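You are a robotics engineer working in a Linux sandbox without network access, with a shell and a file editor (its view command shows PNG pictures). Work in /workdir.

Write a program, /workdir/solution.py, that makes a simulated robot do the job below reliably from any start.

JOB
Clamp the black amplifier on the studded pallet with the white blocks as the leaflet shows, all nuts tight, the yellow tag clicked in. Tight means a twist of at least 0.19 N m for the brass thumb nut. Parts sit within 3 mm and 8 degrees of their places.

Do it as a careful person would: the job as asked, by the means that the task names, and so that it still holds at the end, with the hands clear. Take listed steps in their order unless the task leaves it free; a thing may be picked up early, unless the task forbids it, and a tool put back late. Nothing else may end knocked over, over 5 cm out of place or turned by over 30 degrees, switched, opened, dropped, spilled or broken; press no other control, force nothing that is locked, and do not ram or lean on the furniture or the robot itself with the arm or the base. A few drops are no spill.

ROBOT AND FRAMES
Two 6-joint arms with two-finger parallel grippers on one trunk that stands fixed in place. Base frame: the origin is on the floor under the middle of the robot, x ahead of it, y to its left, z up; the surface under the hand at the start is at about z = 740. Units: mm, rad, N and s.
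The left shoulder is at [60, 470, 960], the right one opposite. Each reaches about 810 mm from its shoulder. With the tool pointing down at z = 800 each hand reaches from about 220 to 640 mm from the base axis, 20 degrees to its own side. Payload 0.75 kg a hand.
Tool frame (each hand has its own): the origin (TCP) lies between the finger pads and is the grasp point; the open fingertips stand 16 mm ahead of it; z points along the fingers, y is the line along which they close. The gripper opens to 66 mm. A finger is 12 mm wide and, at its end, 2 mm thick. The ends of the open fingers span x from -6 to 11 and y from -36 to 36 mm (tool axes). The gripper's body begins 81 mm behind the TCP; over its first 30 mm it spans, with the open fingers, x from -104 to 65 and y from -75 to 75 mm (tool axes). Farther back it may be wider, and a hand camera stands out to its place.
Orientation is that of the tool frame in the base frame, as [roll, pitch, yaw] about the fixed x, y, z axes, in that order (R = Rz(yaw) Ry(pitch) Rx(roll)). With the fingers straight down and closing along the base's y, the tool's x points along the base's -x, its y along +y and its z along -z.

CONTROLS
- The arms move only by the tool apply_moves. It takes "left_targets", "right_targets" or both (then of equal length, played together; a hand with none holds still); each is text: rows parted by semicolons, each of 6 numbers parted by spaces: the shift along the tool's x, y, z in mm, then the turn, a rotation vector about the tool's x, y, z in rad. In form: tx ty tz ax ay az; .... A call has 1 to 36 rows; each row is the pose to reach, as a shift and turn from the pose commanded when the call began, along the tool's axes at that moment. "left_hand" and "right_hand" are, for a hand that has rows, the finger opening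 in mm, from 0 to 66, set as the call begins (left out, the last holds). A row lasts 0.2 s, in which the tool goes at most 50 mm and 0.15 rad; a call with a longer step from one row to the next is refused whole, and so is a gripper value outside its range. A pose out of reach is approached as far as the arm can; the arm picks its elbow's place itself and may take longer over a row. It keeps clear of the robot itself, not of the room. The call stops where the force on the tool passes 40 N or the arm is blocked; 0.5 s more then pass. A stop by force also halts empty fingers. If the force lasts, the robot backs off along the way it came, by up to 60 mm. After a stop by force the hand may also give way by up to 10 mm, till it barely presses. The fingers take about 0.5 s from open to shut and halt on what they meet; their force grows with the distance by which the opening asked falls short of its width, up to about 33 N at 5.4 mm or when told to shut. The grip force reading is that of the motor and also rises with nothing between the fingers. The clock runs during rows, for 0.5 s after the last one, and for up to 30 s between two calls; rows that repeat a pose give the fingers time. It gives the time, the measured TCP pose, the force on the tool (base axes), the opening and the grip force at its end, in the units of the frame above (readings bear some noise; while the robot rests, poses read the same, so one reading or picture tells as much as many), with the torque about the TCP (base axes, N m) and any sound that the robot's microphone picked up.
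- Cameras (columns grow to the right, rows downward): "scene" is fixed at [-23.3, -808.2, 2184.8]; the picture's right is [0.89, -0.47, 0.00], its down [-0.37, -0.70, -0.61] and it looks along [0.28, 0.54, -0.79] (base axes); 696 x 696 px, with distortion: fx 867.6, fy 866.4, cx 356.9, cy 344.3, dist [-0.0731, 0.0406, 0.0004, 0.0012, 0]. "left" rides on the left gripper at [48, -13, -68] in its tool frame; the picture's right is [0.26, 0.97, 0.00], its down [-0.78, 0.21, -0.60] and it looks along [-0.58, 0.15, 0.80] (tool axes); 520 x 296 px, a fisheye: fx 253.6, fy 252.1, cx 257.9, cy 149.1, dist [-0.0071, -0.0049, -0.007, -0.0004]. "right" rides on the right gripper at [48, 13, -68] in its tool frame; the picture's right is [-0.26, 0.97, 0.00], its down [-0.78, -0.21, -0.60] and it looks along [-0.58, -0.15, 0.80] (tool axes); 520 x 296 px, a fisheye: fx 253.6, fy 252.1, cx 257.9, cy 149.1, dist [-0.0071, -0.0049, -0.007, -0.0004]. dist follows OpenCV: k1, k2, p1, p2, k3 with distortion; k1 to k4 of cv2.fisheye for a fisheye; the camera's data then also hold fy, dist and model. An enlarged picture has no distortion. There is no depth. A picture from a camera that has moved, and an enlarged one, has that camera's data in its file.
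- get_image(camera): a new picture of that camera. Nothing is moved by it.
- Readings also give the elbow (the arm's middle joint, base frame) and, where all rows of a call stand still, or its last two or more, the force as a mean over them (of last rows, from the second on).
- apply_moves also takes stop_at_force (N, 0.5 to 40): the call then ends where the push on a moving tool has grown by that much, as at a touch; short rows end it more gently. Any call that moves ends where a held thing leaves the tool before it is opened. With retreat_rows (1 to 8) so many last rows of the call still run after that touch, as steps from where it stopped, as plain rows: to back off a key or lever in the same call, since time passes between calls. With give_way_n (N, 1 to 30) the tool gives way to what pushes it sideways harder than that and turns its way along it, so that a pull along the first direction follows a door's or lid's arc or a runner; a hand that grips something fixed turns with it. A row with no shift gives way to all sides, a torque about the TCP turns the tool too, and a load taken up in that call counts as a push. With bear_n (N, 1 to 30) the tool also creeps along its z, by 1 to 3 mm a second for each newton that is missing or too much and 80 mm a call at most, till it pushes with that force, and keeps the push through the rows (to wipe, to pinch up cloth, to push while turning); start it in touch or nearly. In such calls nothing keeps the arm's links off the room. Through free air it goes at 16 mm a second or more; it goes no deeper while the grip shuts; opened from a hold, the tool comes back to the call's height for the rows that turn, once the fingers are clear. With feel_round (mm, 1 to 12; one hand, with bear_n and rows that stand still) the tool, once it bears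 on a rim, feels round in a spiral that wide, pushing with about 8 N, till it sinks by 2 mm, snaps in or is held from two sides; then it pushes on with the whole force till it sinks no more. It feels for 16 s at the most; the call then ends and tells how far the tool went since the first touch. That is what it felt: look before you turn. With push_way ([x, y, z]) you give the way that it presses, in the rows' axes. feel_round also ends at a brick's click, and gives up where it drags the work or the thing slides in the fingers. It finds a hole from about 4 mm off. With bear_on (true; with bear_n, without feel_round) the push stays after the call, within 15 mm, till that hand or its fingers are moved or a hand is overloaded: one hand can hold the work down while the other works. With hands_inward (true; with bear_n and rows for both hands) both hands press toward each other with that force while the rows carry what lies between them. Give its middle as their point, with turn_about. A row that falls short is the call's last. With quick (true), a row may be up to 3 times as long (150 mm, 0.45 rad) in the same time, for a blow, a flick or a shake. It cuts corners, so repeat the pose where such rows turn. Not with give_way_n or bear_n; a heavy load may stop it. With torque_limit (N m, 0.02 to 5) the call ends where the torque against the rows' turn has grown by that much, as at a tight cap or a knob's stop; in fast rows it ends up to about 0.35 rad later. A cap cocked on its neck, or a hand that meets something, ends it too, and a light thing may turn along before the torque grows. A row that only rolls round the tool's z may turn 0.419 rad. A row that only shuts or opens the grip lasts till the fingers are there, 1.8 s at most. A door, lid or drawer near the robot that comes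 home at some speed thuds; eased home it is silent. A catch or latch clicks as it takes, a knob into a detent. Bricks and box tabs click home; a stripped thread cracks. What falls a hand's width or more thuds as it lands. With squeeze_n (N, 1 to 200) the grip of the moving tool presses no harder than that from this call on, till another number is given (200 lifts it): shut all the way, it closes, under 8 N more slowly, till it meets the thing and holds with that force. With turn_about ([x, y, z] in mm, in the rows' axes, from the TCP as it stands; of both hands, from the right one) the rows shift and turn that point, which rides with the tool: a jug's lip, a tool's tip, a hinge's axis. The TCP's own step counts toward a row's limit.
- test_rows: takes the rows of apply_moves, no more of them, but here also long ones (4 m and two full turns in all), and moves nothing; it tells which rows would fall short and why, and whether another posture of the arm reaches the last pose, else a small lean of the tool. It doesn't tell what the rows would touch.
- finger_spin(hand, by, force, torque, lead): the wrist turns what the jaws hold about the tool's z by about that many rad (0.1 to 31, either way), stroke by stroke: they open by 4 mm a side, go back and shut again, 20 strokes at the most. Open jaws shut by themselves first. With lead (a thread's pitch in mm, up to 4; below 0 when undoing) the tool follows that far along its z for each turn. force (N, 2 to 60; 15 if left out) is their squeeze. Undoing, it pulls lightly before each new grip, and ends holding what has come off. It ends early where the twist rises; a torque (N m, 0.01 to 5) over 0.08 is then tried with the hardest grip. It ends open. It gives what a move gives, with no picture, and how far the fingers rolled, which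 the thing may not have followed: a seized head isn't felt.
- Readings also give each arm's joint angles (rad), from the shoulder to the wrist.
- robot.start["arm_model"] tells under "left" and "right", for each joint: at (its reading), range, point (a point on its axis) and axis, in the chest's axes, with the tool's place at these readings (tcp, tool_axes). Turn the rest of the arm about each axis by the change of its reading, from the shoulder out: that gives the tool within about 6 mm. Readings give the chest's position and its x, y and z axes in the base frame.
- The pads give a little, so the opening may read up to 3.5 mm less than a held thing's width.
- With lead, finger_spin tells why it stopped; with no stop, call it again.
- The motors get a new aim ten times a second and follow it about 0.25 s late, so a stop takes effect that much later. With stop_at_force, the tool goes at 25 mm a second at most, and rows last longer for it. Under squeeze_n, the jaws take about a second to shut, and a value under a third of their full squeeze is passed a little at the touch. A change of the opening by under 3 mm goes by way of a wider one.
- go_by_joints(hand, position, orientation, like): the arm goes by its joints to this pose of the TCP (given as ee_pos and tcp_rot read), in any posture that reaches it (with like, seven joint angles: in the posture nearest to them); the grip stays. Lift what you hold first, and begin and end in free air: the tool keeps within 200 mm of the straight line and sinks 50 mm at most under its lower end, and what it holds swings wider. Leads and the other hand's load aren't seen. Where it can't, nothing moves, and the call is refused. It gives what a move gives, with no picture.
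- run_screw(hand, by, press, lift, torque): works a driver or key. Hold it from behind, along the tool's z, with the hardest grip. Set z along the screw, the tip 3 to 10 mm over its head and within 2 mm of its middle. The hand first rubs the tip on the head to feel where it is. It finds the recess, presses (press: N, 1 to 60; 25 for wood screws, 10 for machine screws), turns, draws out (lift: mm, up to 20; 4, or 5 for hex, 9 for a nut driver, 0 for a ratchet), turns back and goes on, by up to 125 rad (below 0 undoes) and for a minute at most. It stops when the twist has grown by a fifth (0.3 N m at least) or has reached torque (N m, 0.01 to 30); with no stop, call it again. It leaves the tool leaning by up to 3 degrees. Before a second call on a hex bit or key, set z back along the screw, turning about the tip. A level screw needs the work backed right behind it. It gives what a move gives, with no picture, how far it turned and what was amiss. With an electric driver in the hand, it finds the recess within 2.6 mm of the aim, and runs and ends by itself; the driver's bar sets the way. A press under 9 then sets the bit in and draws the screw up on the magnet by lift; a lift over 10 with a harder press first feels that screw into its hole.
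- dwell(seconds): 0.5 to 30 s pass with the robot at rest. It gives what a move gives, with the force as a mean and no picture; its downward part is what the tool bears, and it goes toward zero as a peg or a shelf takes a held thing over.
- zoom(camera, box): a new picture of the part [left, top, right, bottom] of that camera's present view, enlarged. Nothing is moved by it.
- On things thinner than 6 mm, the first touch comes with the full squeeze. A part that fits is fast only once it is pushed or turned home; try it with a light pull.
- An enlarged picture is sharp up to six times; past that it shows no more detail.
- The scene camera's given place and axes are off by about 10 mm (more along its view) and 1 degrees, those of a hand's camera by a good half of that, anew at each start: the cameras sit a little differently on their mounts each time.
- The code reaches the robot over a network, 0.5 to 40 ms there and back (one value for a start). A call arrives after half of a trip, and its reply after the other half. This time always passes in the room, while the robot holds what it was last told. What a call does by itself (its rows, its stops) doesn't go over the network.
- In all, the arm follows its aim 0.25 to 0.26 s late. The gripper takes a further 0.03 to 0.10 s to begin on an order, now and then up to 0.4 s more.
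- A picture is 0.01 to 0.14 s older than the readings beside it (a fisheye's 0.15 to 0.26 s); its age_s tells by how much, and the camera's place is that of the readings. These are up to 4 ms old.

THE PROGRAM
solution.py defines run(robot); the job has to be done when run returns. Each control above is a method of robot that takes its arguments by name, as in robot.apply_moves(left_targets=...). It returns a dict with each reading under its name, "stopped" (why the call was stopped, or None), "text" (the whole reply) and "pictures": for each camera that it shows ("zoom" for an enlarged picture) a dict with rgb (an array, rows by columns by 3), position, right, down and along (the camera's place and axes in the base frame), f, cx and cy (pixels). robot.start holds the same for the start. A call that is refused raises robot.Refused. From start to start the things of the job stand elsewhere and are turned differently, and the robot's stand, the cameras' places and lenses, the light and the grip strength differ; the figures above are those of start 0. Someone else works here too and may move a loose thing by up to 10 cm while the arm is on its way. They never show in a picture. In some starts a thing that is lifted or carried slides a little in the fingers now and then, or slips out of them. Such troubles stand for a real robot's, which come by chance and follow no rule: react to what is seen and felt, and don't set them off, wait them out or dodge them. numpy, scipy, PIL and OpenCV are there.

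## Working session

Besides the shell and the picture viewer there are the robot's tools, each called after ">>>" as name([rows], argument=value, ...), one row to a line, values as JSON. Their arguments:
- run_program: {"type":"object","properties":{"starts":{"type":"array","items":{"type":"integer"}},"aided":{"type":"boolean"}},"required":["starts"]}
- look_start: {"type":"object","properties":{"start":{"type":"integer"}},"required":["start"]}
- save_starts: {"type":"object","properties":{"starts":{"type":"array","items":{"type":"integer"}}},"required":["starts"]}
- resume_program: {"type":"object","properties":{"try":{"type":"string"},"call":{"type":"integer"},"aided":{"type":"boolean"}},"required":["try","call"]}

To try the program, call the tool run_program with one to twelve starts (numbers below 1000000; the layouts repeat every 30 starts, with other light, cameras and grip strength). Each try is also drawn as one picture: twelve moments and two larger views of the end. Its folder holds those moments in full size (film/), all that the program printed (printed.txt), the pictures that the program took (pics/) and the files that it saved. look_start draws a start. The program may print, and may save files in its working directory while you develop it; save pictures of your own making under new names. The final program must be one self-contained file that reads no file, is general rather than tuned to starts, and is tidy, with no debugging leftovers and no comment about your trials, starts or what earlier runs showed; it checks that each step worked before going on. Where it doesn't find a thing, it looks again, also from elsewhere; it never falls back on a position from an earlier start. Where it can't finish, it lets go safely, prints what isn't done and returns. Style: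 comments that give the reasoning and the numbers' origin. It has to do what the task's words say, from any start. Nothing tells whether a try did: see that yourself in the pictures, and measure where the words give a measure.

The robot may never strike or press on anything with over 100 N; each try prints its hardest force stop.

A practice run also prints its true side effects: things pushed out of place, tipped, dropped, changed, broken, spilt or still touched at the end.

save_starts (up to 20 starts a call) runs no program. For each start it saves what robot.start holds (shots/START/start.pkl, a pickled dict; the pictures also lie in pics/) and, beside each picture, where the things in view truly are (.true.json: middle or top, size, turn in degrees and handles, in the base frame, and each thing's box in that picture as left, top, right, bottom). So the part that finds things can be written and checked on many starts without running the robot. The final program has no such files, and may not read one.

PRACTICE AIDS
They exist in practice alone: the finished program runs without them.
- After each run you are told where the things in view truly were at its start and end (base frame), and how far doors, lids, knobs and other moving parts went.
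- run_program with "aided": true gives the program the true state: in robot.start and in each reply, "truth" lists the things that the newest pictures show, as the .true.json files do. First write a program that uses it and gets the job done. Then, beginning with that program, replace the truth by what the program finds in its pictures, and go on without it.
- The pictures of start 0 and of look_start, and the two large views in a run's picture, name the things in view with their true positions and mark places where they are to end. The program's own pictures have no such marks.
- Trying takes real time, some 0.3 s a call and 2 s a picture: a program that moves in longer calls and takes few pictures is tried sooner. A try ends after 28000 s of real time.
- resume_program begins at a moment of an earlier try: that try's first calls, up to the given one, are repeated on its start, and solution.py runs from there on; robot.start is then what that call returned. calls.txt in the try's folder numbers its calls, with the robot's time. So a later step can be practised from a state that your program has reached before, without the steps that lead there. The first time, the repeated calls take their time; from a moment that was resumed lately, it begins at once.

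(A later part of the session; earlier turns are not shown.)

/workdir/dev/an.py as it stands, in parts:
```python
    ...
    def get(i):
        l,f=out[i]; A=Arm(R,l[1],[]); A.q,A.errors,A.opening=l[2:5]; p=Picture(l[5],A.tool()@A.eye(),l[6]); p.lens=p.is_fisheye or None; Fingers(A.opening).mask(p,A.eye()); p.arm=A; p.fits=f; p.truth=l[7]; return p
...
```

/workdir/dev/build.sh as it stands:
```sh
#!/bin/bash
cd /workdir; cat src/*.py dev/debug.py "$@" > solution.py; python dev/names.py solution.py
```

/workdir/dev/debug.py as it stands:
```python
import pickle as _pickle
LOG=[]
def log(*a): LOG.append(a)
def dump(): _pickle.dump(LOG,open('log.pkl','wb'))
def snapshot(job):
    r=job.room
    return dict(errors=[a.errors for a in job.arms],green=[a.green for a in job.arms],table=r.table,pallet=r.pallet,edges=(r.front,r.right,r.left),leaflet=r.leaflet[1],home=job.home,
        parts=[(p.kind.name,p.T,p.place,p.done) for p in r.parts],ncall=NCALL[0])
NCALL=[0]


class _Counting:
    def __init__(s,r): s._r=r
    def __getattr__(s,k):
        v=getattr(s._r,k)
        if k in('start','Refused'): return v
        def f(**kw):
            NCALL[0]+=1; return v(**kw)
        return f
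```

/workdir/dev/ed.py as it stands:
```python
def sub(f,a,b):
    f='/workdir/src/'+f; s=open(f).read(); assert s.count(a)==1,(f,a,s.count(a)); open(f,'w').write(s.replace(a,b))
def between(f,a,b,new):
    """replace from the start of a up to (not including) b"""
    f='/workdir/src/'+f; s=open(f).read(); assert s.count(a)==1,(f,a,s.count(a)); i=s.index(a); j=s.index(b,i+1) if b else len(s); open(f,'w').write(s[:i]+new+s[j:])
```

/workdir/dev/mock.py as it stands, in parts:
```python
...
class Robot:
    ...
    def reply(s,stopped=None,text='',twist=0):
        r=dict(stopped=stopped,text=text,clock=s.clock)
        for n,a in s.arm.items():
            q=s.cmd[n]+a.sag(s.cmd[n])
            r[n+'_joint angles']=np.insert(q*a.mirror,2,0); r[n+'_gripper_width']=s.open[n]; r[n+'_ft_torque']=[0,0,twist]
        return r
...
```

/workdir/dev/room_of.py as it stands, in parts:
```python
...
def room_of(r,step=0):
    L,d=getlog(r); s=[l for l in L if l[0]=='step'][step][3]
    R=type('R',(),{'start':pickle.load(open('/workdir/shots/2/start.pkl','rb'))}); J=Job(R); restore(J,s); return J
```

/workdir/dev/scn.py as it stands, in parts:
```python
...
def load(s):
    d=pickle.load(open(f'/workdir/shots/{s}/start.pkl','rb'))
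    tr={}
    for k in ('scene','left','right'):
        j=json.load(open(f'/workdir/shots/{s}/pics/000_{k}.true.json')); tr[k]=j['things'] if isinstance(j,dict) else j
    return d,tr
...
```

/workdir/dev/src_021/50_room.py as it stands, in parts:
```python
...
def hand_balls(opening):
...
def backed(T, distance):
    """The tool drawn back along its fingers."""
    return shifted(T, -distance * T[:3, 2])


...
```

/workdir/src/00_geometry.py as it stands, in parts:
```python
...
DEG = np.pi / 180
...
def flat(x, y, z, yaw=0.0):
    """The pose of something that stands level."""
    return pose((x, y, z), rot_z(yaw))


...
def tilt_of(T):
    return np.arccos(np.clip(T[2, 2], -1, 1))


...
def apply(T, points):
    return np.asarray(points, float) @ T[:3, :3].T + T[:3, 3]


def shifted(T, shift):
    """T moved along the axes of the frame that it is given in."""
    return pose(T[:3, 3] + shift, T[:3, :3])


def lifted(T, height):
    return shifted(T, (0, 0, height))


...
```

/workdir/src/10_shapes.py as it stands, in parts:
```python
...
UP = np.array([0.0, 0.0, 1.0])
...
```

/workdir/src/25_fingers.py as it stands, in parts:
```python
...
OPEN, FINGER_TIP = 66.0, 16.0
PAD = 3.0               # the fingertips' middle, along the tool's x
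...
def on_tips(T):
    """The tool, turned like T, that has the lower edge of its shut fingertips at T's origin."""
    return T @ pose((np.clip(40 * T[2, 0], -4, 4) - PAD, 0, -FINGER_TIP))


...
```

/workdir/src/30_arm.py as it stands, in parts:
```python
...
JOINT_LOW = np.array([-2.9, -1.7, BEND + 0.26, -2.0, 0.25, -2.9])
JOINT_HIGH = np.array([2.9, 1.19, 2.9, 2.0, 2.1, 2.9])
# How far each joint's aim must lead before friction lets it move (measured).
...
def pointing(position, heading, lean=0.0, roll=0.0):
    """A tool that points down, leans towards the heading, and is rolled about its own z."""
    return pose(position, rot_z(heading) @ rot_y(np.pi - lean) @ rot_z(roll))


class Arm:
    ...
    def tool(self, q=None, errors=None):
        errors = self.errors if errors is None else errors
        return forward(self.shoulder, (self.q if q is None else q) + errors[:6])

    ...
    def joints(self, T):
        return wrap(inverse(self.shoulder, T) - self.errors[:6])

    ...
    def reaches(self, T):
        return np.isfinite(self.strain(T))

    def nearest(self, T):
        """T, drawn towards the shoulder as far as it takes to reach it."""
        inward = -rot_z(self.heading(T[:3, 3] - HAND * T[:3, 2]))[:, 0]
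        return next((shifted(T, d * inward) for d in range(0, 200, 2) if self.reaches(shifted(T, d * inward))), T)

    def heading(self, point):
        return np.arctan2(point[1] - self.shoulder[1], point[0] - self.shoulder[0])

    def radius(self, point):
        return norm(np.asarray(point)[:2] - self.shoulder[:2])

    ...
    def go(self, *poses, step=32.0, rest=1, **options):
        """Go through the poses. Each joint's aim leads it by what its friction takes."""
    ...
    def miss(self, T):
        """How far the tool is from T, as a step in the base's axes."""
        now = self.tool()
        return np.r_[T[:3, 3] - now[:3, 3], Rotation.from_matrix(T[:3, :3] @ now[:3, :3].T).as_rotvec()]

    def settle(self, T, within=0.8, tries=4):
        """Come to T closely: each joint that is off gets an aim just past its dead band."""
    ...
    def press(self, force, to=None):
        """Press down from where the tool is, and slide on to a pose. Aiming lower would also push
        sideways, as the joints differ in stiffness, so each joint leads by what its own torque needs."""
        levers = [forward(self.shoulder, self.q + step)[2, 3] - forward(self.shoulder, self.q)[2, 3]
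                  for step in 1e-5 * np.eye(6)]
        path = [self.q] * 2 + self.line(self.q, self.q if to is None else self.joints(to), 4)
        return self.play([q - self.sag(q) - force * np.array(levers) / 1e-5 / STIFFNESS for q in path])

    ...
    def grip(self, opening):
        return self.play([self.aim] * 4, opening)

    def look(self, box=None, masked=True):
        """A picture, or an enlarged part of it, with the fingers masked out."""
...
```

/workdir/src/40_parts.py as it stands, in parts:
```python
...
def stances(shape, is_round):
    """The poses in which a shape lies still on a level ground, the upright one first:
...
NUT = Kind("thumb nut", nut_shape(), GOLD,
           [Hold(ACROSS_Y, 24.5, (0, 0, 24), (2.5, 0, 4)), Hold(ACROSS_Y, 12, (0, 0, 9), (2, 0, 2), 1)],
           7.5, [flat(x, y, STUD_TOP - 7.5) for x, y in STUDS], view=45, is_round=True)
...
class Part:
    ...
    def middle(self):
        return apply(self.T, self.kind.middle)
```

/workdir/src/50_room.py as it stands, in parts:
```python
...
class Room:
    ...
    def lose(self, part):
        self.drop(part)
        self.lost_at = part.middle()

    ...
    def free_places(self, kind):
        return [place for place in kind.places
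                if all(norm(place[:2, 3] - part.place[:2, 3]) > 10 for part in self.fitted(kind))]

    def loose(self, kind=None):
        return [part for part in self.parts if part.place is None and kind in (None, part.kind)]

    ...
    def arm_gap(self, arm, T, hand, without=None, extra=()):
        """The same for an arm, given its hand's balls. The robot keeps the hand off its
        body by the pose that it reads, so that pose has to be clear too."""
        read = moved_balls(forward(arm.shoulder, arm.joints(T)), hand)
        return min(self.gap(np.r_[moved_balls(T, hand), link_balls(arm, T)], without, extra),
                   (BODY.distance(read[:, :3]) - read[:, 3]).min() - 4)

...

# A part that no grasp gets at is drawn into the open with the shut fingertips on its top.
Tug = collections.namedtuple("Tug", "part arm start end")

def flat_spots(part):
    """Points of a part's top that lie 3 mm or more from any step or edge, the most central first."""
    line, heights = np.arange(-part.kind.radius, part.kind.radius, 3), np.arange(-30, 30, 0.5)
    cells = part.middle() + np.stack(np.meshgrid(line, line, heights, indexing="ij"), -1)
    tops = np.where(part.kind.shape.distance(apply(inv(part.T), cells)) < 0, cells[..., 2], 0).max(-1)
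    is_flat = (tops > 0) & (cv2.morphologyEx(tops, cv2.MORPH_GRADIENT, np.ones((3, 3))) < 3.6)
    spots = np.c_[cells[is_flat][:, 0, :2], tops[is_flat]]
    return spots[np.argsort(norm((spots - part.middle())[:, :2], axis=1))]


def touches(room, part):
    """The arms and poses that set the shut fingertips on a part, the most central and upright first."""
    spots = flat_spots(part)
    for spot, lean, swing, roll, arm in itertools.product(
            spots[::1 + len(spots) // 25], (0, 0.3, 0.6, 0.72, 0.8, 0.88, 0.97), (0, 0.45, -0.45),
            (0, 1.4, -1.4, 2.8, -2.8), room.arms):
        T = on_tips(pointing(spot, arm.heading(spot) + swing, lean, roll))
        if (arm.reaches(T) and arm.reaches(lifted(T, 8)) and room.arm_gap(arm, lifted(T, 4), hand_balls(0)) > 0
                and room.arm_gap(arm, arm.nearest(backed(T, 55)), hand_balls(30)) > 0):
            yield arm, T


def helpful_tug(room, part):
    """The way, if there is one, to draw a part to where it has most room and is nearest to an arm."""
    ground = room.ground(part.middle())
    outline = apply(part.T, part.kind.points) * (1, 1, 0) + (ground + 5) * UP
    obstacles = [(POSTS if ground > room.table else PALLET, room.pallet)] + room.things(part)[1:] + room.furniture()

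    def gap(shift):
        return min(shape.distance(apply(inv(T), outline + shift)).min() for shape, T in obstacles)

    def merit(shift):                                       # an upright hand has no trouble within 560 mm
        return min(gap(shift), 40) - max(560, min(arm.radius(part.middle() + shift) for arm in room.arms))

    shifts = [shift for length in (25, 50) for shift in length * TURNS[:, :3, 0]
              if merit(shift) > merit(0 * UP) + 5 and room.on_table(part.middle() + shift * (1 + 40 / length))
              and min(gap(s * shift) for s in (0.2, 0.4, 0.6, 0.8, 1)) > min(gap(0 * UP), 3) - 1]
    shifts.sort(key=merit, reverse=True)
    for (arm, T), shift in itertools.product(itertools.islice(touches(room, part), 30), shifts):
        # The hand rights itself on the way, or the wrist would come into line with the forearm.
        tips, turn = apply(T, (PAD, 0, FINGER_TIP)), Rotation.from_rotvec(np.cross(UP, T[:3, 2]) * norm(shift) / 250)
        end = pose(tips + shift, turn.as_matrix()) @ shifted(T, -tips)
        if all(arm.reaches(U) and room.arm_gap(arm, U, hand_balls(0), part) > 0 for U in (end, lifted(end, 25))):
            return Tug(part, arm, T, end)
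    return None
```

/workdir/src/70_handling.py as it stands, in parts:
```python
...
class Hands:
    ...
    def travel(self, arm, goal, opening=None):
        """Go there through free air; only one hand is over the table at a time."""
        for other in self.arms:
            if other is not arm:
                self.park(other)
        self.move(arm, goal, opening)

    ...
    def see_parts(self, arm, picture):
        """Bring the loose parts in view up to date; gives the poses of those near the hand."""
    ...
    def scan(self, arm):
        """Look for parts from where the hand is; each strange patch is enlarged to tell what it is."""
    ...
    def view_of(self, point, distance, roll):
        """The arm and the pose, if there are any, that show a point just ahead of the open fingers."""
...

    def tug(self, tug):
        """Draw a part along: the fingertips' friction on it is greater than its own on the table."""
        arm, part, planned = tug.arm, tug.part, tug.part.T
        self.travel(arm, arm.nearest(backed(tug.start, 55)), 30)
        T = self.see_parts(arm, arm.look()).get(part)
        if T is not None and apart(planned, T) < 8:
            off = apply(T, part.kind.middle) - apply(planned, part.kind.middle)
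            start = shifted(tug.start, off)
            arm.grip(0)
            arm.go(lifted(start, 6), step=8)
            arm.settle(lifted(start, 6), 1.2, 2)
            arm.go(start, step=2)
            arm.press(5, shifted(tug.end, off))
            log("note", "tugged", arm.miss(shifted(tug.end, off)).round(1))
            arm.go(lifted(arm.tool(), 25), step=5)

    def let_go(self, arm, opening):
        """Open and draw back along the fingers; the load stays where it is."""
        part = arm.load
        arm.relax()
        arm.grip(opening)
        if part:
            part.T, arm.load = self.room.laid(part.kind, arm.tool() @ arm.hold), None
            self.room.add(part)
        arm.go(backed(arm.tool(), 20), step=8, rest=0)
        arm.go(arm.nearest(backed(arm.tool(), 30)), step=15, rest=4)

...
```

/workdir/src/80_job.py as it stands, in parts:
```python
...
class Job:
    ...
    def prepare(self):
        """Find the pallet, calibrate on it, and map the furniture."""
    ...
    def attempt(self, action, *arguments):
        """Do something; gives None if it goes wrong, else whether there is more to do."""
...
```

View /workdir/dev/a.png

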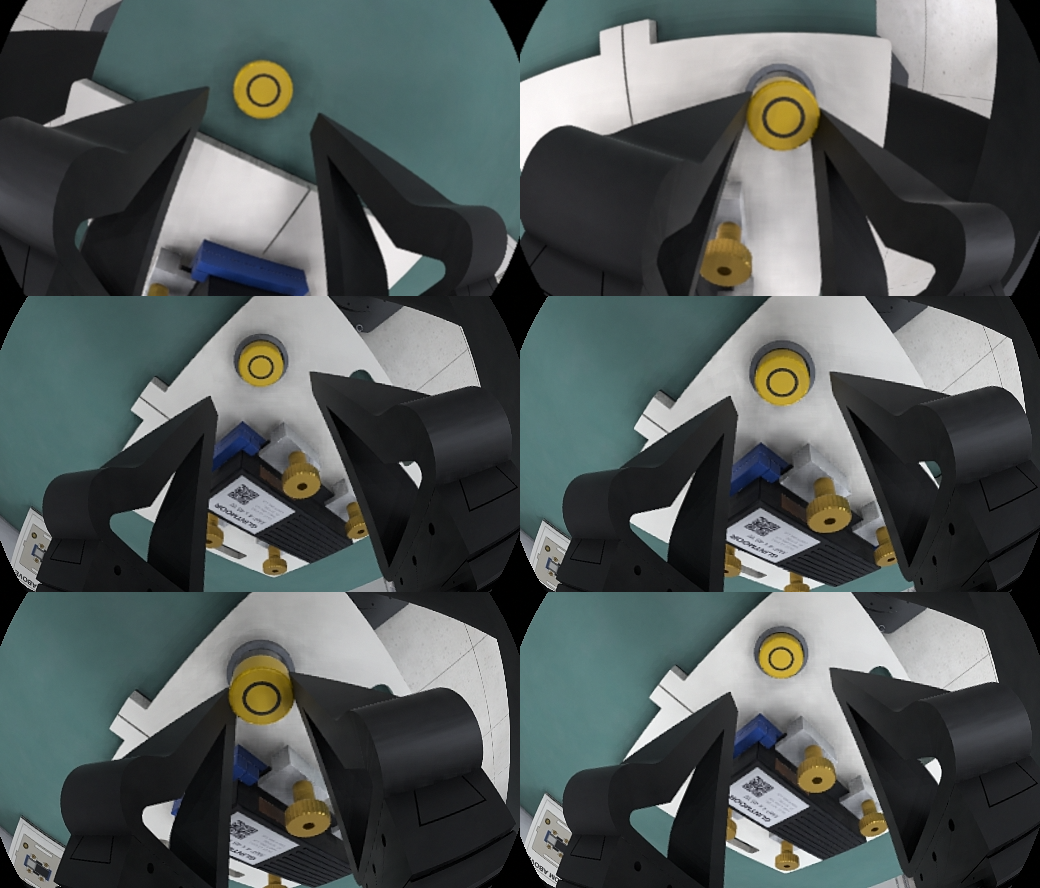

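```bash
cd /workdir/dev; cat > exp_nut.py <<'E'
def run(robot):
    try: experiment(robot)
    finally: dump()
def experiment(robot):
    job=Job(_Counting(robot)); job.prepare(); room,hands=job.room,job.hands
    def find(kind,at):
        near=lambda:[p for p in room.loose(kind) if norm(p.T[:2,3]-at)<55]
        for roll in (0,2.4):
            for arm,T in hands.view_of((*at,room.table),170,roll):
                if not near(): hands.travel(arm,T,OPEN); hands.scan(arm)
        print('  at',[(p.middle().round().tolist(),round(np.arctan2(p.T[1,2],p.T[0,2])/DEG),round(tilt_of(p.T)/DEG)) for p in near()])
        return near()[0] if near() else None
    log("step",job.arms[0].reply["clock"],job.arms[1].reply["clock"],snapshot(job))
    p=find(NUT,(630,-17))
    for _ in range(5):
        log("step",job.arms[0].reply["clock"],job.arms[1].reply["clock"],snapshot(job))
        if p is None: break
        tug=helpful_tug(room,p)
        if tug is None: print('none'); break
        sh=(tug.end-tug.start)[:3,3]; log('tug',tug.start,tug.end,p.T)
        print(sh.round(),apply(tug.start,(PAD,0,FINGER_TIP)).round(),round(180-tilt_of(tug.start)/DEG),tug.arm.joints(tug.start).round(2))
        job.attempt(hands.tug,tug); room.lose(p)
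        p=find(NUT,p.middle()[:2]+0.3*sh[:2])
E
./build.sh dev/exp_nut.py; cat > /tmp/d.py <<'E'
from an import *
import collections
C=collections.Counter()
for d in sorted(glob.glob('/workdir/runs/02[7-9]*')+glob.glob('/workdir/runs/03[02]*')):
    try: L=pickle.load(open(d+'/log.pkl','rb'))
    except Exception: continue
    c=tuple((l[2],l[3]) for l in L if l[0]=='note' and l[1]=='click'); C[c]+=1
    if len(c)>1: print(d[-12:],[l[2:] for l in L if l[0]=='note' and l[1]=='click'])
print(C)
E
PYTHONPATH=.:$PYTHONPATH timeout 560 python /tmp/d.py
```

```text
028_start149 [(6, False, [0.0, -2.1, -1.7]), (10, False, [0.7, -3.3, -2.2]), (15, False, [1.6, -5.0, -1.8]), (20, False, [2.2, -6.3, -2.1]), (6, False, [-0.7, -1.3, -0.0]), (10, True, [-0.5, -1.9, 0.5])]
030_start174 [(7, False, [0.7, 3.3, -1.3]), (11, False, [1.3, 3.2, 0.4]), (16, True, [0.7, 1.6, 0.6])]
032_start216 [(7, False, [1.1, -4.3, -0.9]), (11, True, [2.9, -4.0, 0.1])]
Counter({(): 18, ((6, True),): 13, ((7, True),): 11, ((6, False), (10, False), (15, False), (20, False), (6, False), (10, True)): 1, ((7, False), (11, False), (16, True)): 1, ((7, False), (11, True)): 1})
```

>>> run_program(starts=[224], aided=true)

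```text
start 224: the program ran to its end; ended at 286 s after 109 calls; force stops 0; side effects: none; picture: runs/039_start224/film.png
truly, at the start (base frame, mm): studded pallet middle [414.0, -64.0, 762.0], turned -88.0 degrees; blue rest middle [491.0, 128.0, 749.0], turned -92.0 degrees; blue rest middle [353.0, 208.0, 749.0], turned -21.0 degrees; black amplifier middle [674.0, 179.0, 754.0], turned -173.0 degrees; white clamp block middle [573.0, -429.0, 749.0], turned -158.0 degrees; white clamp block middle [401.0, -426.0, 749.0], turned -99.0 degrees; white clamp block middle [656.0, -164.0, 749.0], turned 109.0 degrees; white clamp block middle [378.0, -337.0, 749.0], turned 101.0 degrees; brass thumb nut middle [486.0, -365.0, 754.0], turned 108.0 degrees; brass thumb nut middle [391.0, -260.0, 754.0], turned -113.0 degrees; brass thumb nut middle [544.0, -339.0, 754.0], turned -154.0 degrees; brass thumb nut middle [630.0, -17.0, 754.0], turned 3.0 degrees; yellow code tag middle [387.0, 126.0, 748.0], turned 19.0 degrees; leaflet middle [806.0, -187.0, 873.0], turned -95.0 degrees
truly, at the end (base frame, mm): studded pallet middle [414.0, -64.0, 762.0], turned -88.0 degrees; blue rest middle [491.0, 128.0, 749.0], turned -92.0 degrees; blue rest middle [353.0, 208.0, 749.0], turned -21.0 degrees; black amplifier middle [674.0, 179.0, 754.0], turned -173.0 degrees; white clamp block middle [573.0, -429.0, 749.0], turned -158.0 degrees; white clamp block middle [401.0, -426.0, 749.0], turned -99.0 degrees; white clamp block middle [656.0, -164.0, 749.0], turned 109.0 degrees; white clamp block middle [378.0, -337.0, 749.0], turned 101.0 degrees; brass thumb nut middle [486.0, -365.0, 754.0], turned 108.0 degrees; brass thumb nut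 middle [391.0, -260.0, 754.0], turned -113.0 degrees; brass thumb nut middle [544.0, -339.0, 754.0], turned -154.0 degrees; brass thumb nut middle [629.0, -20.0, 750.0], turned -33.0 degrees; yellow code tag middle [387.0, 126.0, 748.0], turned 19.0 degrees; leaflet middle [806.0, -187.0, 873.0], turned -95.0 degrees
  at [([623.0, -15.0, 754.0], 0, 0)]
[-24. -42.   1.] [625. -14. 771.] 41 [0.68 1.17 0.7  0.01 0.53 0.05]
  at [([625.0, -21.0, 750.0], -137, 73)]
none
```

```bash
cd /workdir/dev; python - <<'E'
import pickle
d=pickle.load(open('/workdir/shots/2/start.pkl','rb'))
m=d['arm_model']['right']
print([j['range'] for j in (m['joints'] if 'joints' in m else m) if isinstance(j,dict)] if not isinstance(m,list) else m)
E
cat > /tmp/e.py <<'E'
from ed import *
between('50_room.py','# A part that no grasp gets at is drawn','def flat_spots(','''# A part that no grasp gets at is drawn into the open, with the shut fingertips pressed on its
# top. A nut would tip or roll from under them, so it is pinched, however it lies, if that can be.
Tug = collections.namedtuple("Tug", "part arm opening start end")


''')
between('50_room.py','def touches(','def helpful_tug(','''def touches(room, part):
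    """The arms, openings and poses for drawing a part along, the most central and upright first."""
    spots = flat_spots(part)
    pinches = [(apply(part.T, (0, 0, z)) - 2 * UP, opening) for z in (22, 15, 8) for opening in (56, 42)]
    for (spot, opening), lean, swing, roll, arm in itertools.product(
            pinches * (part.kind is NUT) + [(spot, 0) for spot in spots[::1 + len(spots) // 25]],
            (0, 0.3, 0.6, 0.72, 0.8, 0.88, 0.97), (0, 0.25, -0.25, 0.5, -0.5), (0, 2.8, -2.8, 1.4, -1.4), room.arms):
        T = on_tips(pointing(spot, arm.heading(spot) + swing, lean, roll))
        if (arm.reaches(T) and (opening == 0 or abs(T[2, 1]) < 0.3)
                and room.arm_gap(arm, T if opening else lifted(T, 4), hand_balls(opening)) > 0
                and room.arm_gap(arm, arm.nearest(backed(T, 55)), hand_balls(max(opening, 30))) > 0):
            yield arm, opening, T


''')
sub('50_room.py','for (arm, T), shift in itertools.product(','for (arm, opening, T), shift in itertools.product(')
sub('50_room.py','''        if all(arm.reaches(U) and room.arm_gap(arm, U, hand_balls(0), part) > 0 for U in (end, lifted(end, 25))):
            return Tug(part, arm, T, end)
''','''        if all(arm.reaches(U) and room.arm_gap(arm, U, hand_balls(opening), part) > 0 for U in (end, lifted(end, 25))):
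            return Tug(part, arm, opening, T, end)
''')
between('70_handling.py','    def tug(self, tug):','    def let_go(','''    def tug(self, tug):
        """Draw a part along. Pressed with 5 N, it sticks to the fingertips rather than to the table."""
        arm, part, planned = tug.arm, tug.part, tug.part.T
        self.travel(arm, arm.nearest(backed(tug.start, 55)), max(tug.opening, 30))
        T = self.see_parts(arm, arm.look()).get(part)
        off = None if T is None else apply(T, part.kind.middle) - apply(planned, part.kind.middle)
        if off is not None and norm(off) < 8:
            start = shifted(tug.start, off)
            arm.grip(tug.opening)
            arm.go(backed(start, 8), step=8)
            arm.settle(backed(start, 8), 1.2, 2)
            arm.go(start, step=2)
            if tug.opening:
                arm.settle(start, 1.2, 2)
                arm.grip(0)
            log("note", "tug", arm.miss(start).round(1), arm.opening)
            arm.press(0 if tug.opening else 5, shifted(tug.end, off))
            log("note", "tugged", arm.miss(shifted(tug.end, off)).round(1), arm.opening)
            arm.grip(tug.opening)
            arm.go(lifted(arm.tool(), 25), step=5)

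''')
sub('30_arm.py','JOINT_HIGH = np.array([2.9, 1.19,','JOINT_HIGH = np.array([2.9, 1.2,')
E
PYTHONPATH=. python /tmp/e.py; cat > /tmp/d.py <<'E'
from room_of import *
J=room_of('039_start224',2); room=J.room; print([a.errors[:6].round(3) for a in room.arms])
p=min(room.loose(NUT),key=lambda p:norm(p.T[:2,3]-(625,-20))); m=p.middle(); print(m)
goals=[room.pallet@x for x in room.free_places(NUT)]
for dr in (0,10):
  for a in range(0,360,30):
    T=NUT.stances[1]; T=flat(0,0,room.table,a*DEG)@T; p.T=shifted(T,(m-apply(T,NUT.middle))*(1,1,0)+dr*np.array([.78,.63,0])); t0=time.time()
    t=helpful_tug(room,p)
    print(round(room.arms[1].radius(p.middle())),round(np.arctan2(p.T[1,2],p.T[0,2])/DEG),t and (t.arm.name,t.opening,round(180-tilt_of(t.start)/DEG),(t.end-t.start)[:2,3].round(),apply(inv(p.T)@t.start,(PAD,0,FINGER_TIP)).round()),f'{time.time()-t0:.1f}s')
E
PYTHONPATH=.:$PYTHONPATH timeout 560 python /tmp/d.py
```

```text
[]
[array([ 0.01, -0.01,  0.  , -0.05,  0.02, -0.04]), array([-0.  ,  0.  ,  0.  , -0.01,  0.02, -0.06])]
[624.65 -21.16 750.  ]
721 180 ('right', 56, 41, array([-24., -42.]), array([ 1.,  2., 20.])) 1.0s
721 -150 ('right', 56, 41, array([-24., -42.]), array([ 1.,  0., 19.])) 1.0s
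721 -120 ('right', 56, 41, array([-23., -42.]), array([ 1., -1., 20.])) 1.0s
721 -90 ('right', 56, 41, array([-23., -42.]), array([ 1., -2., 20.])) 1.0s
721 -60 ('right', 56, 41, array([-23., -42.]), array([ 1., -3., 22.])) 1.2s
721 -30 ('right', 56, 41, array([-24., -42.]), array([ 1., -3., 22.])) 1.8s
721 0 ('right', 56, 46, array([-23., -42.]), array([ 0., -2., 24.])) 1.8s
721 30 ('right', 56, 46, array([-23., -42.]), array([ 0., -0., 25.])) 1.5s
721 60 ('right', 56, 46, array([-23., -42.]), array([ 0.,  1., 25.])) 2.0s
721 90 ('right', 56, 46, array([-23., -42.]), array([ 0.,  2., 24.])) 1.5s
721 120 ('right', 56, 41, array([-24., -42.]), array([-0.,  3., 24.])) 1.8s
721 150 ('right', 56, 41, array([-24., -42.]), array([ 1.,  3., 21.])) 1.7s
731 180 ('right', 56, 41, array([-24., -42.]), array([ 1.,  3., 21.])) 2.3s
731 -150 ('right', 56, 41, array([-24., -42.]), array([ 1.,  2., 20.])) 2.0s
731 -120 ('right', 56, 41, array([-24., -42.]), array([ 1.,  0., 19.])) 1.5s
731 -90 ('right', 56, 46, array([-34., -34.]), array([ 1., -2., 21.])) 2.7s
731 -60 ('right', 56, 46, array([-34., -34.]), array([ 1., -3., 22.])) 2.0s
731 -30 ('right', 56, 56, array([-24., -42.]), array([ 1., -2., 23.])) 2.5s
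731 0 ('right', 56, 50, array([-23., -42.]), array([ 0., -2., 24.])) 2.4s
731 30 ('right', 56, 46, array([-24., -42.]), array([-0., -2., 18.])) 1.9s
731 60 ('right', 56, 46, array([-34., -34.]), array([-0., -0., 18.])) 2.2s
731 90 ('right', 56, 46, array([-34., -34.]), array([-0.,  1., 18.])) 2.5s
731 120 ('right', 56, 46, array([-24., -42.]), array([ 0.,  2., 24.])) 2.2s
731 150 ('right', 56, 46, array([-23., -42.]), array([ 1.,  3., 21.])) 2.3s
```

```bash
cd /workdir; ls; ls dev src runs | head -200; wc -l src/*; cat dev/build.sh; cat dev/exp_nut.py
```

```text
dev
pics
runs
shots
solution.py
src
start0
dev:
a.png
an.py
an2.py
b.png
basic.py
build.sh
cad.py
cad_amplifier.png
cad_block.png
cad_nut.png
cad_pallet.py
cad_parts.py
cad_rest.png
cad_tag.png
cases.pkl
cases2.pkl
debug.py
e1.py
e2.py
e3.py
e4.py
e40.py
e41.py
e5.py
e6.py
e_common.py
ed.py
exp_drag.py
exp_drop.py
exp_nut.py
exp_push.py
exp_torque.py
far.pkl
far.py
far2.py
far3.py
final.py
final_031.py
final_038.py
fuzz.py
fuzz2.py
idset.py
kin.py
lay.py
leaf.png
lib.py
m0.png
m12.png
m24.png
main.py
mk.py
mksn.py
mock.py
mont.py
names.py
pal.pkl
pl.py
r30.npy
rect.py
resume.py
room_of.py
scn.py
show.py
showlog.py
sim.py
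sn.py
src_021
src_030
src_031
sv.py
t1.pkl
t1.py
t10.py
t11.py
t12.py
t13.py
t14.py
t15.py
t16.py
t17.py
t18.py
t19.py
t2.py
t20.py
t21.py
t22.py
t23.py
t3.py
t30.py
t31.py
t32.py
t33.py
t34.py
t35.py
t36.py
t37.py
t38.py
t39.py
t4.py
t40.py
t41.py
t42.py
t43.py
t44.py
t45.py
t5.py
t6.py
t7.py
t8.py
t9.py

runs:
002_start1
004_start24
005_start4
005_start9
006_start3
007_start18
007_start20
007_start24
008_start3
009_start2
010_start2
011_start2
012_start2
013_start24
014_start24
015_start24
016_start24
017_start24
018_start39
018_start40
018_start41
018_start42
018_start43
018_start44
018_start46
018_start52
019_start32
019_start33
020_start32
020_start33
020_start34
021_start32
021_start33
021_start34
021_start35
021_start36
021_start37
022_start32
023_start60
023_start66
023_start69
023_start70
023_start71
023_start72
023_start73
023_start74
023_start76
023_start79
023_start82
023_start85
024_start34
024_start60
024_start72
025_start34
025_start60
025_start72
026_start66
026_start70
026_start71
026_start73
026_start76
026_start82
027_start100
027_start101
027_start102
027_start103
027_start104
027_start106
027_start109
027_start112
027_start115
027_start94
027_start96
027_start99
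028_start120
028_start123
028_start125
028_start127
028_start128
028_start135
028_start137
028_start141
028_start143
028_start147
028_start148
028_start149
029_start151
    90 src/00_geometry.py
   217 src/10_shapes.py
   179 src/20_vision.py
    91 src/25_fingers.py
   229 src/30_arm.py
    98 src/35_calibration.py
   104 src/40_parts.py
   327 src/50_room.py
    41 src/55_route.py
   255 src/60_finding.py
   495 src/70_handling.py
   200 src/80_job.py
  2326 total
#!/bin/bash
cd /workdir; cat src/*.py dev/debug.py "$@" > solution.py; python dev/names.py solution.py
def run(robot):
    try: experiment(robot)
    finally: dump()
def experiment(robot):
    job=Job(_Counting(robot)); job.prepare(); room,hands=job.room,job.hands
    def find(kind,at):
        near=lambda:[p for p in room.loose(kind) if norm(p.T[:2,3]-at)<55]
        for roll in (0,2.4):
            for arm,T in hands.view_of((*at,room.table),170,roll):
                if not near(): hands.travel(arm,T,OPEN); hands.scan(arm)
        print('  at',[(p.middle().round().tolist(),round(np.arctan2(p.T[1,2],p.T[0,2])/DEG),round(tilt_of(p.T)/DEG)) for p in near()])
        return near()[0] if near() else None
    log("step",job.arms[0].reply["clock"],job.arms[1].reply["clock"],snapshot(job))
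    p=find(NUT,(630,-17))
    for _ in range(5):
        log("step",job.arms[0].reply["clock"],job.arms[1].reply["clock"],snapshot(job))
        if p is None: break
        tug=helpful_tug(room,p)
        if tug is None: print('none'); break
        sh=(tug.end-tug.start)[:3,3]; log('tug',tug.start,tug.end,p.T)
        print(sh.round(),apply(tug.start,(PAD,0,FINGER_TIP)).round(),round(180-tilt_of(tug.start)/DEG),tug.arm.joints(tug.start).round(2))
        job.attempt(hands.tug,tug); room.lose(p)
        p=find(NUT,p.middle()[:2]+0.3*sh[:2])
```

```bash
cd /workdir; cat src/50_room*
```

```text
# ---------------------------------------------------------------------------
# What is where, and which moves keep clear of it.
# ---------------------------------------------------------------------------

# The board that the robot stands behind (its edge was found with test_rows).
BODY = Shape([[(-400, -900, 0), (198, 900, 838)]])
POSTS = Shape(cylinders=PALLET.cylinders)               # all that stands up from the pallet


def link_balls(arm, T):
    """The upper arm and the forearm, with the motor near its end, for the tool at T."""
    q = inverse(arm.shoulder, T)
    elbow = arm.shoulder + UPPER_ARM * (rot_z(q[0]) @ rot_y(q[1] + BEND))[:, 2]
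    wrist = T[:3, 3] - HAND * T[:3, 2]
    return np.r_[np.c_[np.linspace(arm.shoulder, elbow, 10), np.full(10, 45)],
                 np.c_[np.linspace(elbow, wrist, 13), [45] * 4 + [32] * 5 + [48] * 3 + [40]]]


class Room:
    """The table, the pallet, the parts and the furniture, as far as they are known."""

    def __init__(self, arms):
        self.arms, self.parts = arms, []
        self.table, self.pallet, self.pallet_lost = TABLE, None, False
        self.front = self.right = self.left = None          # the table's edges
        self.shelf = self.leaflet = self.brink = None       # each a shape and its pose
        self.lost_at = None                                 # where a part was last seen
        self.glimpses = []                                  # the strange patches of the last search

    def set_table(self, front, right, left):
        self.front, self.right, self.left = front, right, left
        # A shelf's post stands against the table's right edge, 230 mm behind its front;
        # the shelf's boards lie well above and well below the table's top.
        self.shelf = (Shape([[(228, -40, -700), (272, 0, 1200)], [(228, -900, 235), (1000, 0, 1200)]]),
                      flat(front, right, self.table))
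        # The brink is all that juts out before the table's front.
        self.brink = Shape([[(-900, -900, -1), (12, 900, PLATE + 1)]]), flat(front, 0, self.table)

    def set_leaflet(self, foot):
        """foot lies in the middle of its front edge; it is 420 mm wide and leans back by 35 degrees."""
        self.leaflet = Shape([[(0, -210, -150), (200, 210, 320)]]), foot @ pose(rotation=rot_y(35 * DEG))

    def furniture(self):
        return [(BODY, np.eye(4)), self.shelf, self.leaflet]

    def set_pallet(self, T):
        self.pallet, self.pallet_lost = flat(*T[:2, 3], self.table + PLATE, yaw_of(T)), False
        for part in self.parts:
            if part.place is not None:
                part.T = self.pallet @ part.place

    def on_table(self, point):
        shape, T = self.leaflet
        is_within = self.front < point[0] < 800 and self.right < point[1] < self.left       # no arm reaches farther
        return self.ground(point) > self.table or is_within and shape.distance(apply(inv(T), point + 30 * UP)) > 0

    def in_slot(self, kind, point):
        """A round part may roll into a hand slot of the pallet, and then lies lower and at any tilt."""
        x, y, _ = abs(apply(inv(self.pallet), point))
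        return kind.is_round and x < 65 and abs(y - SLOT) < 16

    def ground(self, point):
        """The height at which a loose thing lies at this place."""
        x, y, _ = apply(inv(self.pallet), point)
        if self.fitted(AMPLIFIER) and AMPLIFIER.shape.distance((x, y, AMP_TOP - 5)) < 0:
            return self.table + PLATE + REST_SEAT + AMP_TOP
        return self.table + PLATE * (PALLET.distance((x, y, -5)) < 0)

    def laid(self, kind, T, on_ground=True):
        """T, made to lie level in the nearest of the kind's stances, unless it is perched on something."""
        if kind.is_round and abs(T[2, 2]) < 0.9:
            T = T @ flat(0, 0, 0, np.arctan2(T[2, 1], T[2, 0]))
        stance = max(kind.stances, key=lambda stance: stance[2, :3] @ T[2, :3])
        level, ground = T @ inv(stance), self.ground(apply(T, kind.middle))
        if tilt_of(level) > 6 * DEG or level[2, 3] > ground + 7 or self.in_slot(kind, apply(T, kind.middle)):
            return T
        return flat(*level[:2, 3], ground if on_ground else level[2, 3], yaw_of(level)) @ stance

    def add(self, part):
        if part:
            self.parts.append(part)

    def drop(self, part):
        self.parts = [other for other in self.parts if other is not part]

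    def lose(self, part):
        self.drop(part)
        self.lost_at = part.middle()

    def missing(self):
        """The kinds of which too few are known."""
        known = [part.kind for part in self.parts + [arm.load for arm in self.arms if arm.load]]
        return [kind for kind in STEPS if known.count(kind) < len(kind.places)]

    def unexplained(self):
        """Where something of a missing part's colour was glimpsed."""
        colours, places = [kind.colour for kind in self.missing()], []
        for patch in self.glimpses:
            known = places + [part.middle() for part in self.parts if part.kind.colour == patch.kind.colour]
            is_new = all(norm(patch.place - other) > 12 + patch.kind.radius for other in known)
            if is_new and patch.kind.colour in colours:
                places.append(patch.place)
        return places

    def free_places(self, kind):
        return [place for place in kind.places
                if all(norm(place[:2, 3] - part.place[:2, 3]) > 10 for part in self.fitted(kind))]

    def loose(self, kind=None):
        return [part for part in self.parts if part.place is None and kind in (None, part.kind)]

    def fitted(self, kind=None):
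        return [part for part in self.parts if part.place is not None and kind in (None, part.kind)]

    def things(self, without=None):
        return [(PALLET, self.pallet)] + [(part.kind.shape, part.T) for part in self.parts if part is not without]

    def gap(self, some, without=None, extra=()):
        """The least room that the balls leave, less the margin that each kind of obstacle needs."""
        points, radii = some[:, :3], some[:, 3]
        height = points[:, 2] - radii - self.table
        gaps = [height.min() + 1]
        gaps += [(shape.distance(apply(inv(T), points)) - radii).min() - margin
                 for (shape, T), margin in zip(self.furniture(), (10, 10, 5))]      # the leaflet is mapped best
        low = height < 100                                  # nothing on the table is taller
        for shape, T in self.things(without) + list(extra):
            near = low & (norm(points - T[:3, 3], axis=1) - radii < shape.extent + 20)
            if near.any():
                gaps.append((shape.distance(apply(inv(T), points[near])) - radii[near]).min())
        return min(gaps)

    def arm_gap(self, arm, T, hand, without=None, extra=()):
        """The same for an arm, given its hand's balls. The robot keeps the hand off its
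        body by the pose that it reads, so that pose has to be clear too."""
        read = moved_balls(forward(arm.shoulder, arm.joints(T)), hand)
        return min(self.gap(np.r_[moved_balls(T, hand), link_balls(arm, T)], without, extra),
                   (BODY.distance(read[:, :3]) - read[:, 3]).min() - 4)

    def roomy_opening(self, arm, T, width, part, at, need):
        """The widest opening at which the hand can come to T round the part, lying at at, and go again.
        A need below zero is for a part that is hemmed in: the fingers may then brush its neighbours."""
        for spare in (16, 10) if need >= 0 else (5,):
            opening = min(round(width + spare), OPEN)
            if all(self.arm_gap(arm, U, hand_balls(opening), part, [(part.kind.shape, at)]) > need
                   for U in (T, backed(T, 10), backed(T, 25), backed(T, 50), lifted(T, 15), lifted(T, 40))):
                return opening
        return None

    def free_spots(self, part, keep_free=()):
        """Level places where the part may wait, with room for the fingers round it."""
        radius = part.kind.radius
        grid = itertools.product(np.arange(self.front + radius + 15, 640, 30),
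                                 np.arange(self.right + radius + 15, self.left - radius - 15, 30))
        spots = np.array([(x, y, self.table) for x, y in grid])
        spots = spots[PALLET.distance(apply(inv(self.pallet), spots)) > radius + 12]
        if radius < 45 and not keep_free:
            spots = np.r_[spots, apply(self.pallet, [(x, y, 0) for x in (-108, 108) for y in (-90, -45, 0, 45, 90)]
                                       + [(x, y, 0) for x in (-60, 0, 60) for y in (-85, 85)])]
        for shape, T in [(POSTS, self.pallet)] + self.things(part)[1:] + self.furniture() + list(keep_free):
            spots = spots[shape.distance(apply(inv(T), spots + 5 * UP)) > radius + 12]
        for place in self.unexplained():
            spots = spots[norm(spots - place, axis=1) > radius + 55]
        return spots


# ---------------------------------------------------------------------------
# Planning. Many parts lie where only a leaning hand gets at them, or beyond
# the arm that can fit them; those are put down on the way and taken anew.
# ---------------------------------------------------------------------------

Move = collections.namedtuple("Move", "part arm grasp width slant openings target is_last cost need")
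REGRASP = 1.5           # putting a part down on the way counts as much as this strain


def strains(room, kind, poses):
    """The strain by arm, pose of the part, spin and grasp."""
    spun = poses[:, None] @ kind.spins
    table = np.full((len(room.arms), *spun.shape[:2], len(kind.grasps)), np.inf, np.float32)
    rise = np.einsum("isj,gjk->isgk", spun[..., 2, :], kind.grasps)    # of the tool's axes, and its height
    # The jaws close level, unless the part is perched, and the hand comes from above.
    askew = abs(rise[..., 1])
    i, s, g = np.nonzero((askew < 0.2 + askew.min((1, 2), keepdims=True).clip(0, 0.4)) & (rise[..., 2] < -0.55))
    hand, floors = np.r_[hand_balls(30)[:12], GRIPPER], (poses[:, 2, :3] @ kind.points.T).min(1) + poses[:, 2, 3]
    is_high = (rise[i, s, g, :3] @ hand[:, :3].T - hand[:, 3]).min(1, initial=99) + rise[i, s, g, 3] > floors[i]
    i, s, g = i[is_high], s[is_high], g[is_high]
    for a, arm in enumerate(room.arms):
        table[a, i, s, g] = arm.strain(spun[i, s] @ kind.grasps[g])
    return table


def cheapest_chain(room, parts, goals, waits, need, barred):
    """The first move of the least awkward way from one of the parts to one of the goals.

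    Costs come from the reach alone; clearance is checked only along the cheapest
    way, and a grasp that fails is struck out.
    """
    kind = parts[0].kind
    poses = np.array([part.T for part in parts] + list(goals) + list(waits))
    first, ends = len(parts), len(parts) + len(goals)
    table, openings = strains(room, kind, poses), {}
    # Fitting needs a steady hand, a good view and a square grasp.
    table[:, first:ends] = 3 * table[:, first:ends] + np.where(kind.slants > 0, np.inf, kind.blindness)
    table += kind.tolls / 2                                 # it counts at both ends of a move
    for a, i, s, g in np.argwhere(np.isfinite(table[:, :first])):
        table[a, i, s, g] += 2 * REGRASP * barred(room.arms[a], parts[i], kind.spins[s] @ kind.grasps[g])
    # A part that waits on the pallet may be in the way there, and is seen less well.
    pause = np.array([REGRASP * (1.5 if room.ground(T[:3, 3]) > room.table else 1) for T in waits])
    used = np.nonzero(np.isfinite(table).any((0, 1, 2)))[0]
    cost = table.min(2)[..., used]
    for _ in range(400 if len(used) else 0):
        to_go = np.full(len(poses), np.inf, np.float32)
        to_go[first:ends] = 0
        for _ in range(4 if len(waits) else 0):
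            held = (cost + to_go[:, None]).min(1)
            to_go[ends:] = (cost[:, ends:] + held[:, None]).min((0, 2)) + pause
        held = (cost + to_go[:, None]).min(1)
        total = cost[:, :first] + held[:, None]
        if not np.isfinite(total.min()):
            break
        a, i, g = np.unravel_index(total.argmin(), total.shape)
        part, chain = parts[i], []
        while True:
            j = (cost[a, :, g] + to_go).argmin()
            chain += [(a, n, table[a, n, :, used[g]].argmin(), used[g]) for n in (i, j)]
            if j < ends:
                break
            i, (a, g) = j, np.unravel_index((cost[:, j] + held).argmin(), held.shape)
        for a, i, s, g in chain:
            if (a, i, s, g) not in openings:
                openings[a, i, s, g] = room.roomy_opening(
                    room.arms[a], poses[i] @ kind.spins[s] @ kind.grasps[g], kind.widths[g] + kind.slants[g],
                    part, poses[i], need if i < first else max(need, 1))
            if openings[a, i, s, g] is None:
                table[a, i, s, g] = np.inf
                cost[a, i] = table[a, i].min(0)[used]
        if all(openings[link] for link in chain):
            (a, _, take, g), (_, j, put, _) = chain[:2]
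            return Move(part, room.arms[a], kind.spins[take] @ kind.grasps[g], kind.widths[g], kind.slants[g],
                        [openings[link] for link in chain[:2]], poses[j] @ kind.spins[put] @ inv(kind.spins[take]),
                        j < ends, total.min(), need)
    return None


def lying_at(kind, stances, spots):
    """Poses of a part at the spots, in the stances and at every twelfth of a turn."""
    return [shifted(turn @ stance, spot) for stance in stances for spot in spots
            for turn in (TURNS[:1] if kind.is_round and abs(stance[2, 2]) > 0.99 else TURNS[::2])]


def plan(room, parts, goals, barred=lambda *_: False, needs=(2.2, 1.0, -0.5, -3)):
    """The next move that brings one of the parts (of one kind) towards one of the goals,
    with as much room for the fingers as can be had."""
    kind = parts[0].kind
    stances = kind.stances if any(tilt_of(part.T) > 20 * DEG for part in parts) else kind.stances[:1]
    for need in needs:
        move = cheapest_chain(room, parts, goals, [], need, barred)
        if move is None or move.cost > REGRASP + 0.3:
            spots = room.free_spots(parts[0] if len(parts) == 1 else Part(kind, None))
            for stop in (stop for part in parts for stop in part.stops):        # or it might go round in circles
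                spots = spots[norm((spots - stop)[:, :2], axis=1) > 18]
            # The spots that both arms reach best, on the pallet and off it, and some for either arm.
            far = np.array([[arm.radius(spot) for spot in spots] for arm in room.arms])
            chosen = [np.argsort(far.max(0))[:8], np.argsort(far.max(0) + 50 * (spots[:, 2] - room.table))[:14],
                      *np.argsort(abs(far - 450) + 0.5 * far[::-1], axis=1)[:, :6]]
            # A fallen part has many stances to be tried, so it gets fewer spots.
            chosen = np.unique(np.concatenate([some[::min(len(stances), 3)] for some in chosen]))
            waits = lying_at(kind, stances, spots[chosen])
            move = cheapest_chain(room, parts, goals, waits, need, barred)
        if move:
            return move
    return None


# A part that no grasp gets at is drawn into the open, with the shut fingertips pressed on its
# top. A nut would tip or roll from under them, so it is pinched, however it lies, if that can be.
Tug = collections.namedtuple("Tug", "part arm opening start end")


def flat_spots(part):
    """Points of a part's top that lie 3 mm or more from any step or edge, the most central first."""
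    line, heights = np.arange(-part.kind.radius, part.kind.radius, 3), np.arange(-30, 30, 0.5)
    cells = part.middle() + np.stack(np.meshgrid(line, line, heights, indexing="ij"), -1)
    tops = np.where(part.kind.shape.distance(apply(inv(part.T), cells)) < 0, cells[..., 2], 0).max(-1)
    is_flat = (tops > 0) & (cv2.morphologyEx(tops, cv2.MORPH_GRADIENT, np.ones((3, 3))) < 3.6)
    spots = np.c_[cells[is_flat][:, 0, :2], tops[is_flat]]
    return spots[np.argsort(norm((spots - part.middle())[:, :2], axis=1))]


def touches(room, part):
    """The arms, openings and poses for drawing a part along, the most central and upright first."""
    spots = flat_spots(part)
    pinches = [(apply(part.T, (0, 0, z)) - 2 * UP, opening) for z in (22, 15, 8) for opening in (56, 42)]
    for (spot, opening), lean, swing, roll, arm in itertools.product(
            pinches * (part.kind is NUT) + [(spot, 0) for spot in spots[::1 + len(spots) // 25]],
            (0, 0.3, 0.6, 0.72, 0.8, 0.88, 0.97), (0, 0.25, -0.25, 0.5, -0.5), (0, 2.8, -2.8, 1.4, -1.4), room.arms):
        T = on_tips(pointing(spot, arm.heading(spot) + swing, lean, roll))
        if (arm.reaches(T) and (opening == 0 or abs(T[2, 1]) < 0.3)
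                and room.arm_gap(arm, T if opening else lifted(T, 4), hand_balls(opening)) > 0
                and room.arm_gap(arm, arm.nearest(backed(T, 55)), hand_balls(max(opening, 30))) > 0):
            yield arm, opening, T


def helpful_tug(room, part):
    """The way, if there is one, to draw a part to where it has most room and is nearest to an arm."""
    ground = room.ground(part.middle())
    outline = apply(part.T, part.kind.points) * (1, 1, 0) + (ground + 5) * UP
    obstacles = [(POSTS if ground > room.table else PALLET, room.pallet)] + room.things(part)[1:] + room.furniture()

    def gap(shift):
        return min(shape.distance(apply(inv(T), outline + shift)).min() for shape, T in obstacles)

    def merit(shift):                                       # an upright hand has no trouble within 560 mm
        return min(gap(shift), 40) - max(560, min(arm.radius(part.middle() + shift) for arm in room.arms))

    shifts = [shift for length in (25, 50) for shift in length * TURNS[:, :3, 0]
              if merit(shift) > merit(0 * UP) + 5 and room.on_table(part.middle() + shift * (1 + 40 / length))
              and min(gap(s * shift) for s in (0.2, 0.4, 0.6, 0.8, 1)) > min(gap(0 * UP), 3) - 1]
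    shifts.sort(key=merit, reverse=True)
    for (arm, opening, T), shift in itertools.product(itertools.islice(touches(room, part), 30), shifts):
        # The hand rights itself on the way, or the wrist would come into line with the forearm.
        tips, turn = apply(T, (PAD, 0, FINGER_TIP)), Rotation.from_rotvec(np.cross(UP, T[:3, 2]) * norm(shift) / 250)
        end = pose(tips + shift, turn.as_matrix()) @ shifted(T, -tips)
        if all(arm.reaches(U) and room.arm_gap(arm, U, hand_balls(opening), part) > 0 for U in (end, lifted(end, 25))):
            return Tug(part, arm, opening, T, end)
    return None
```

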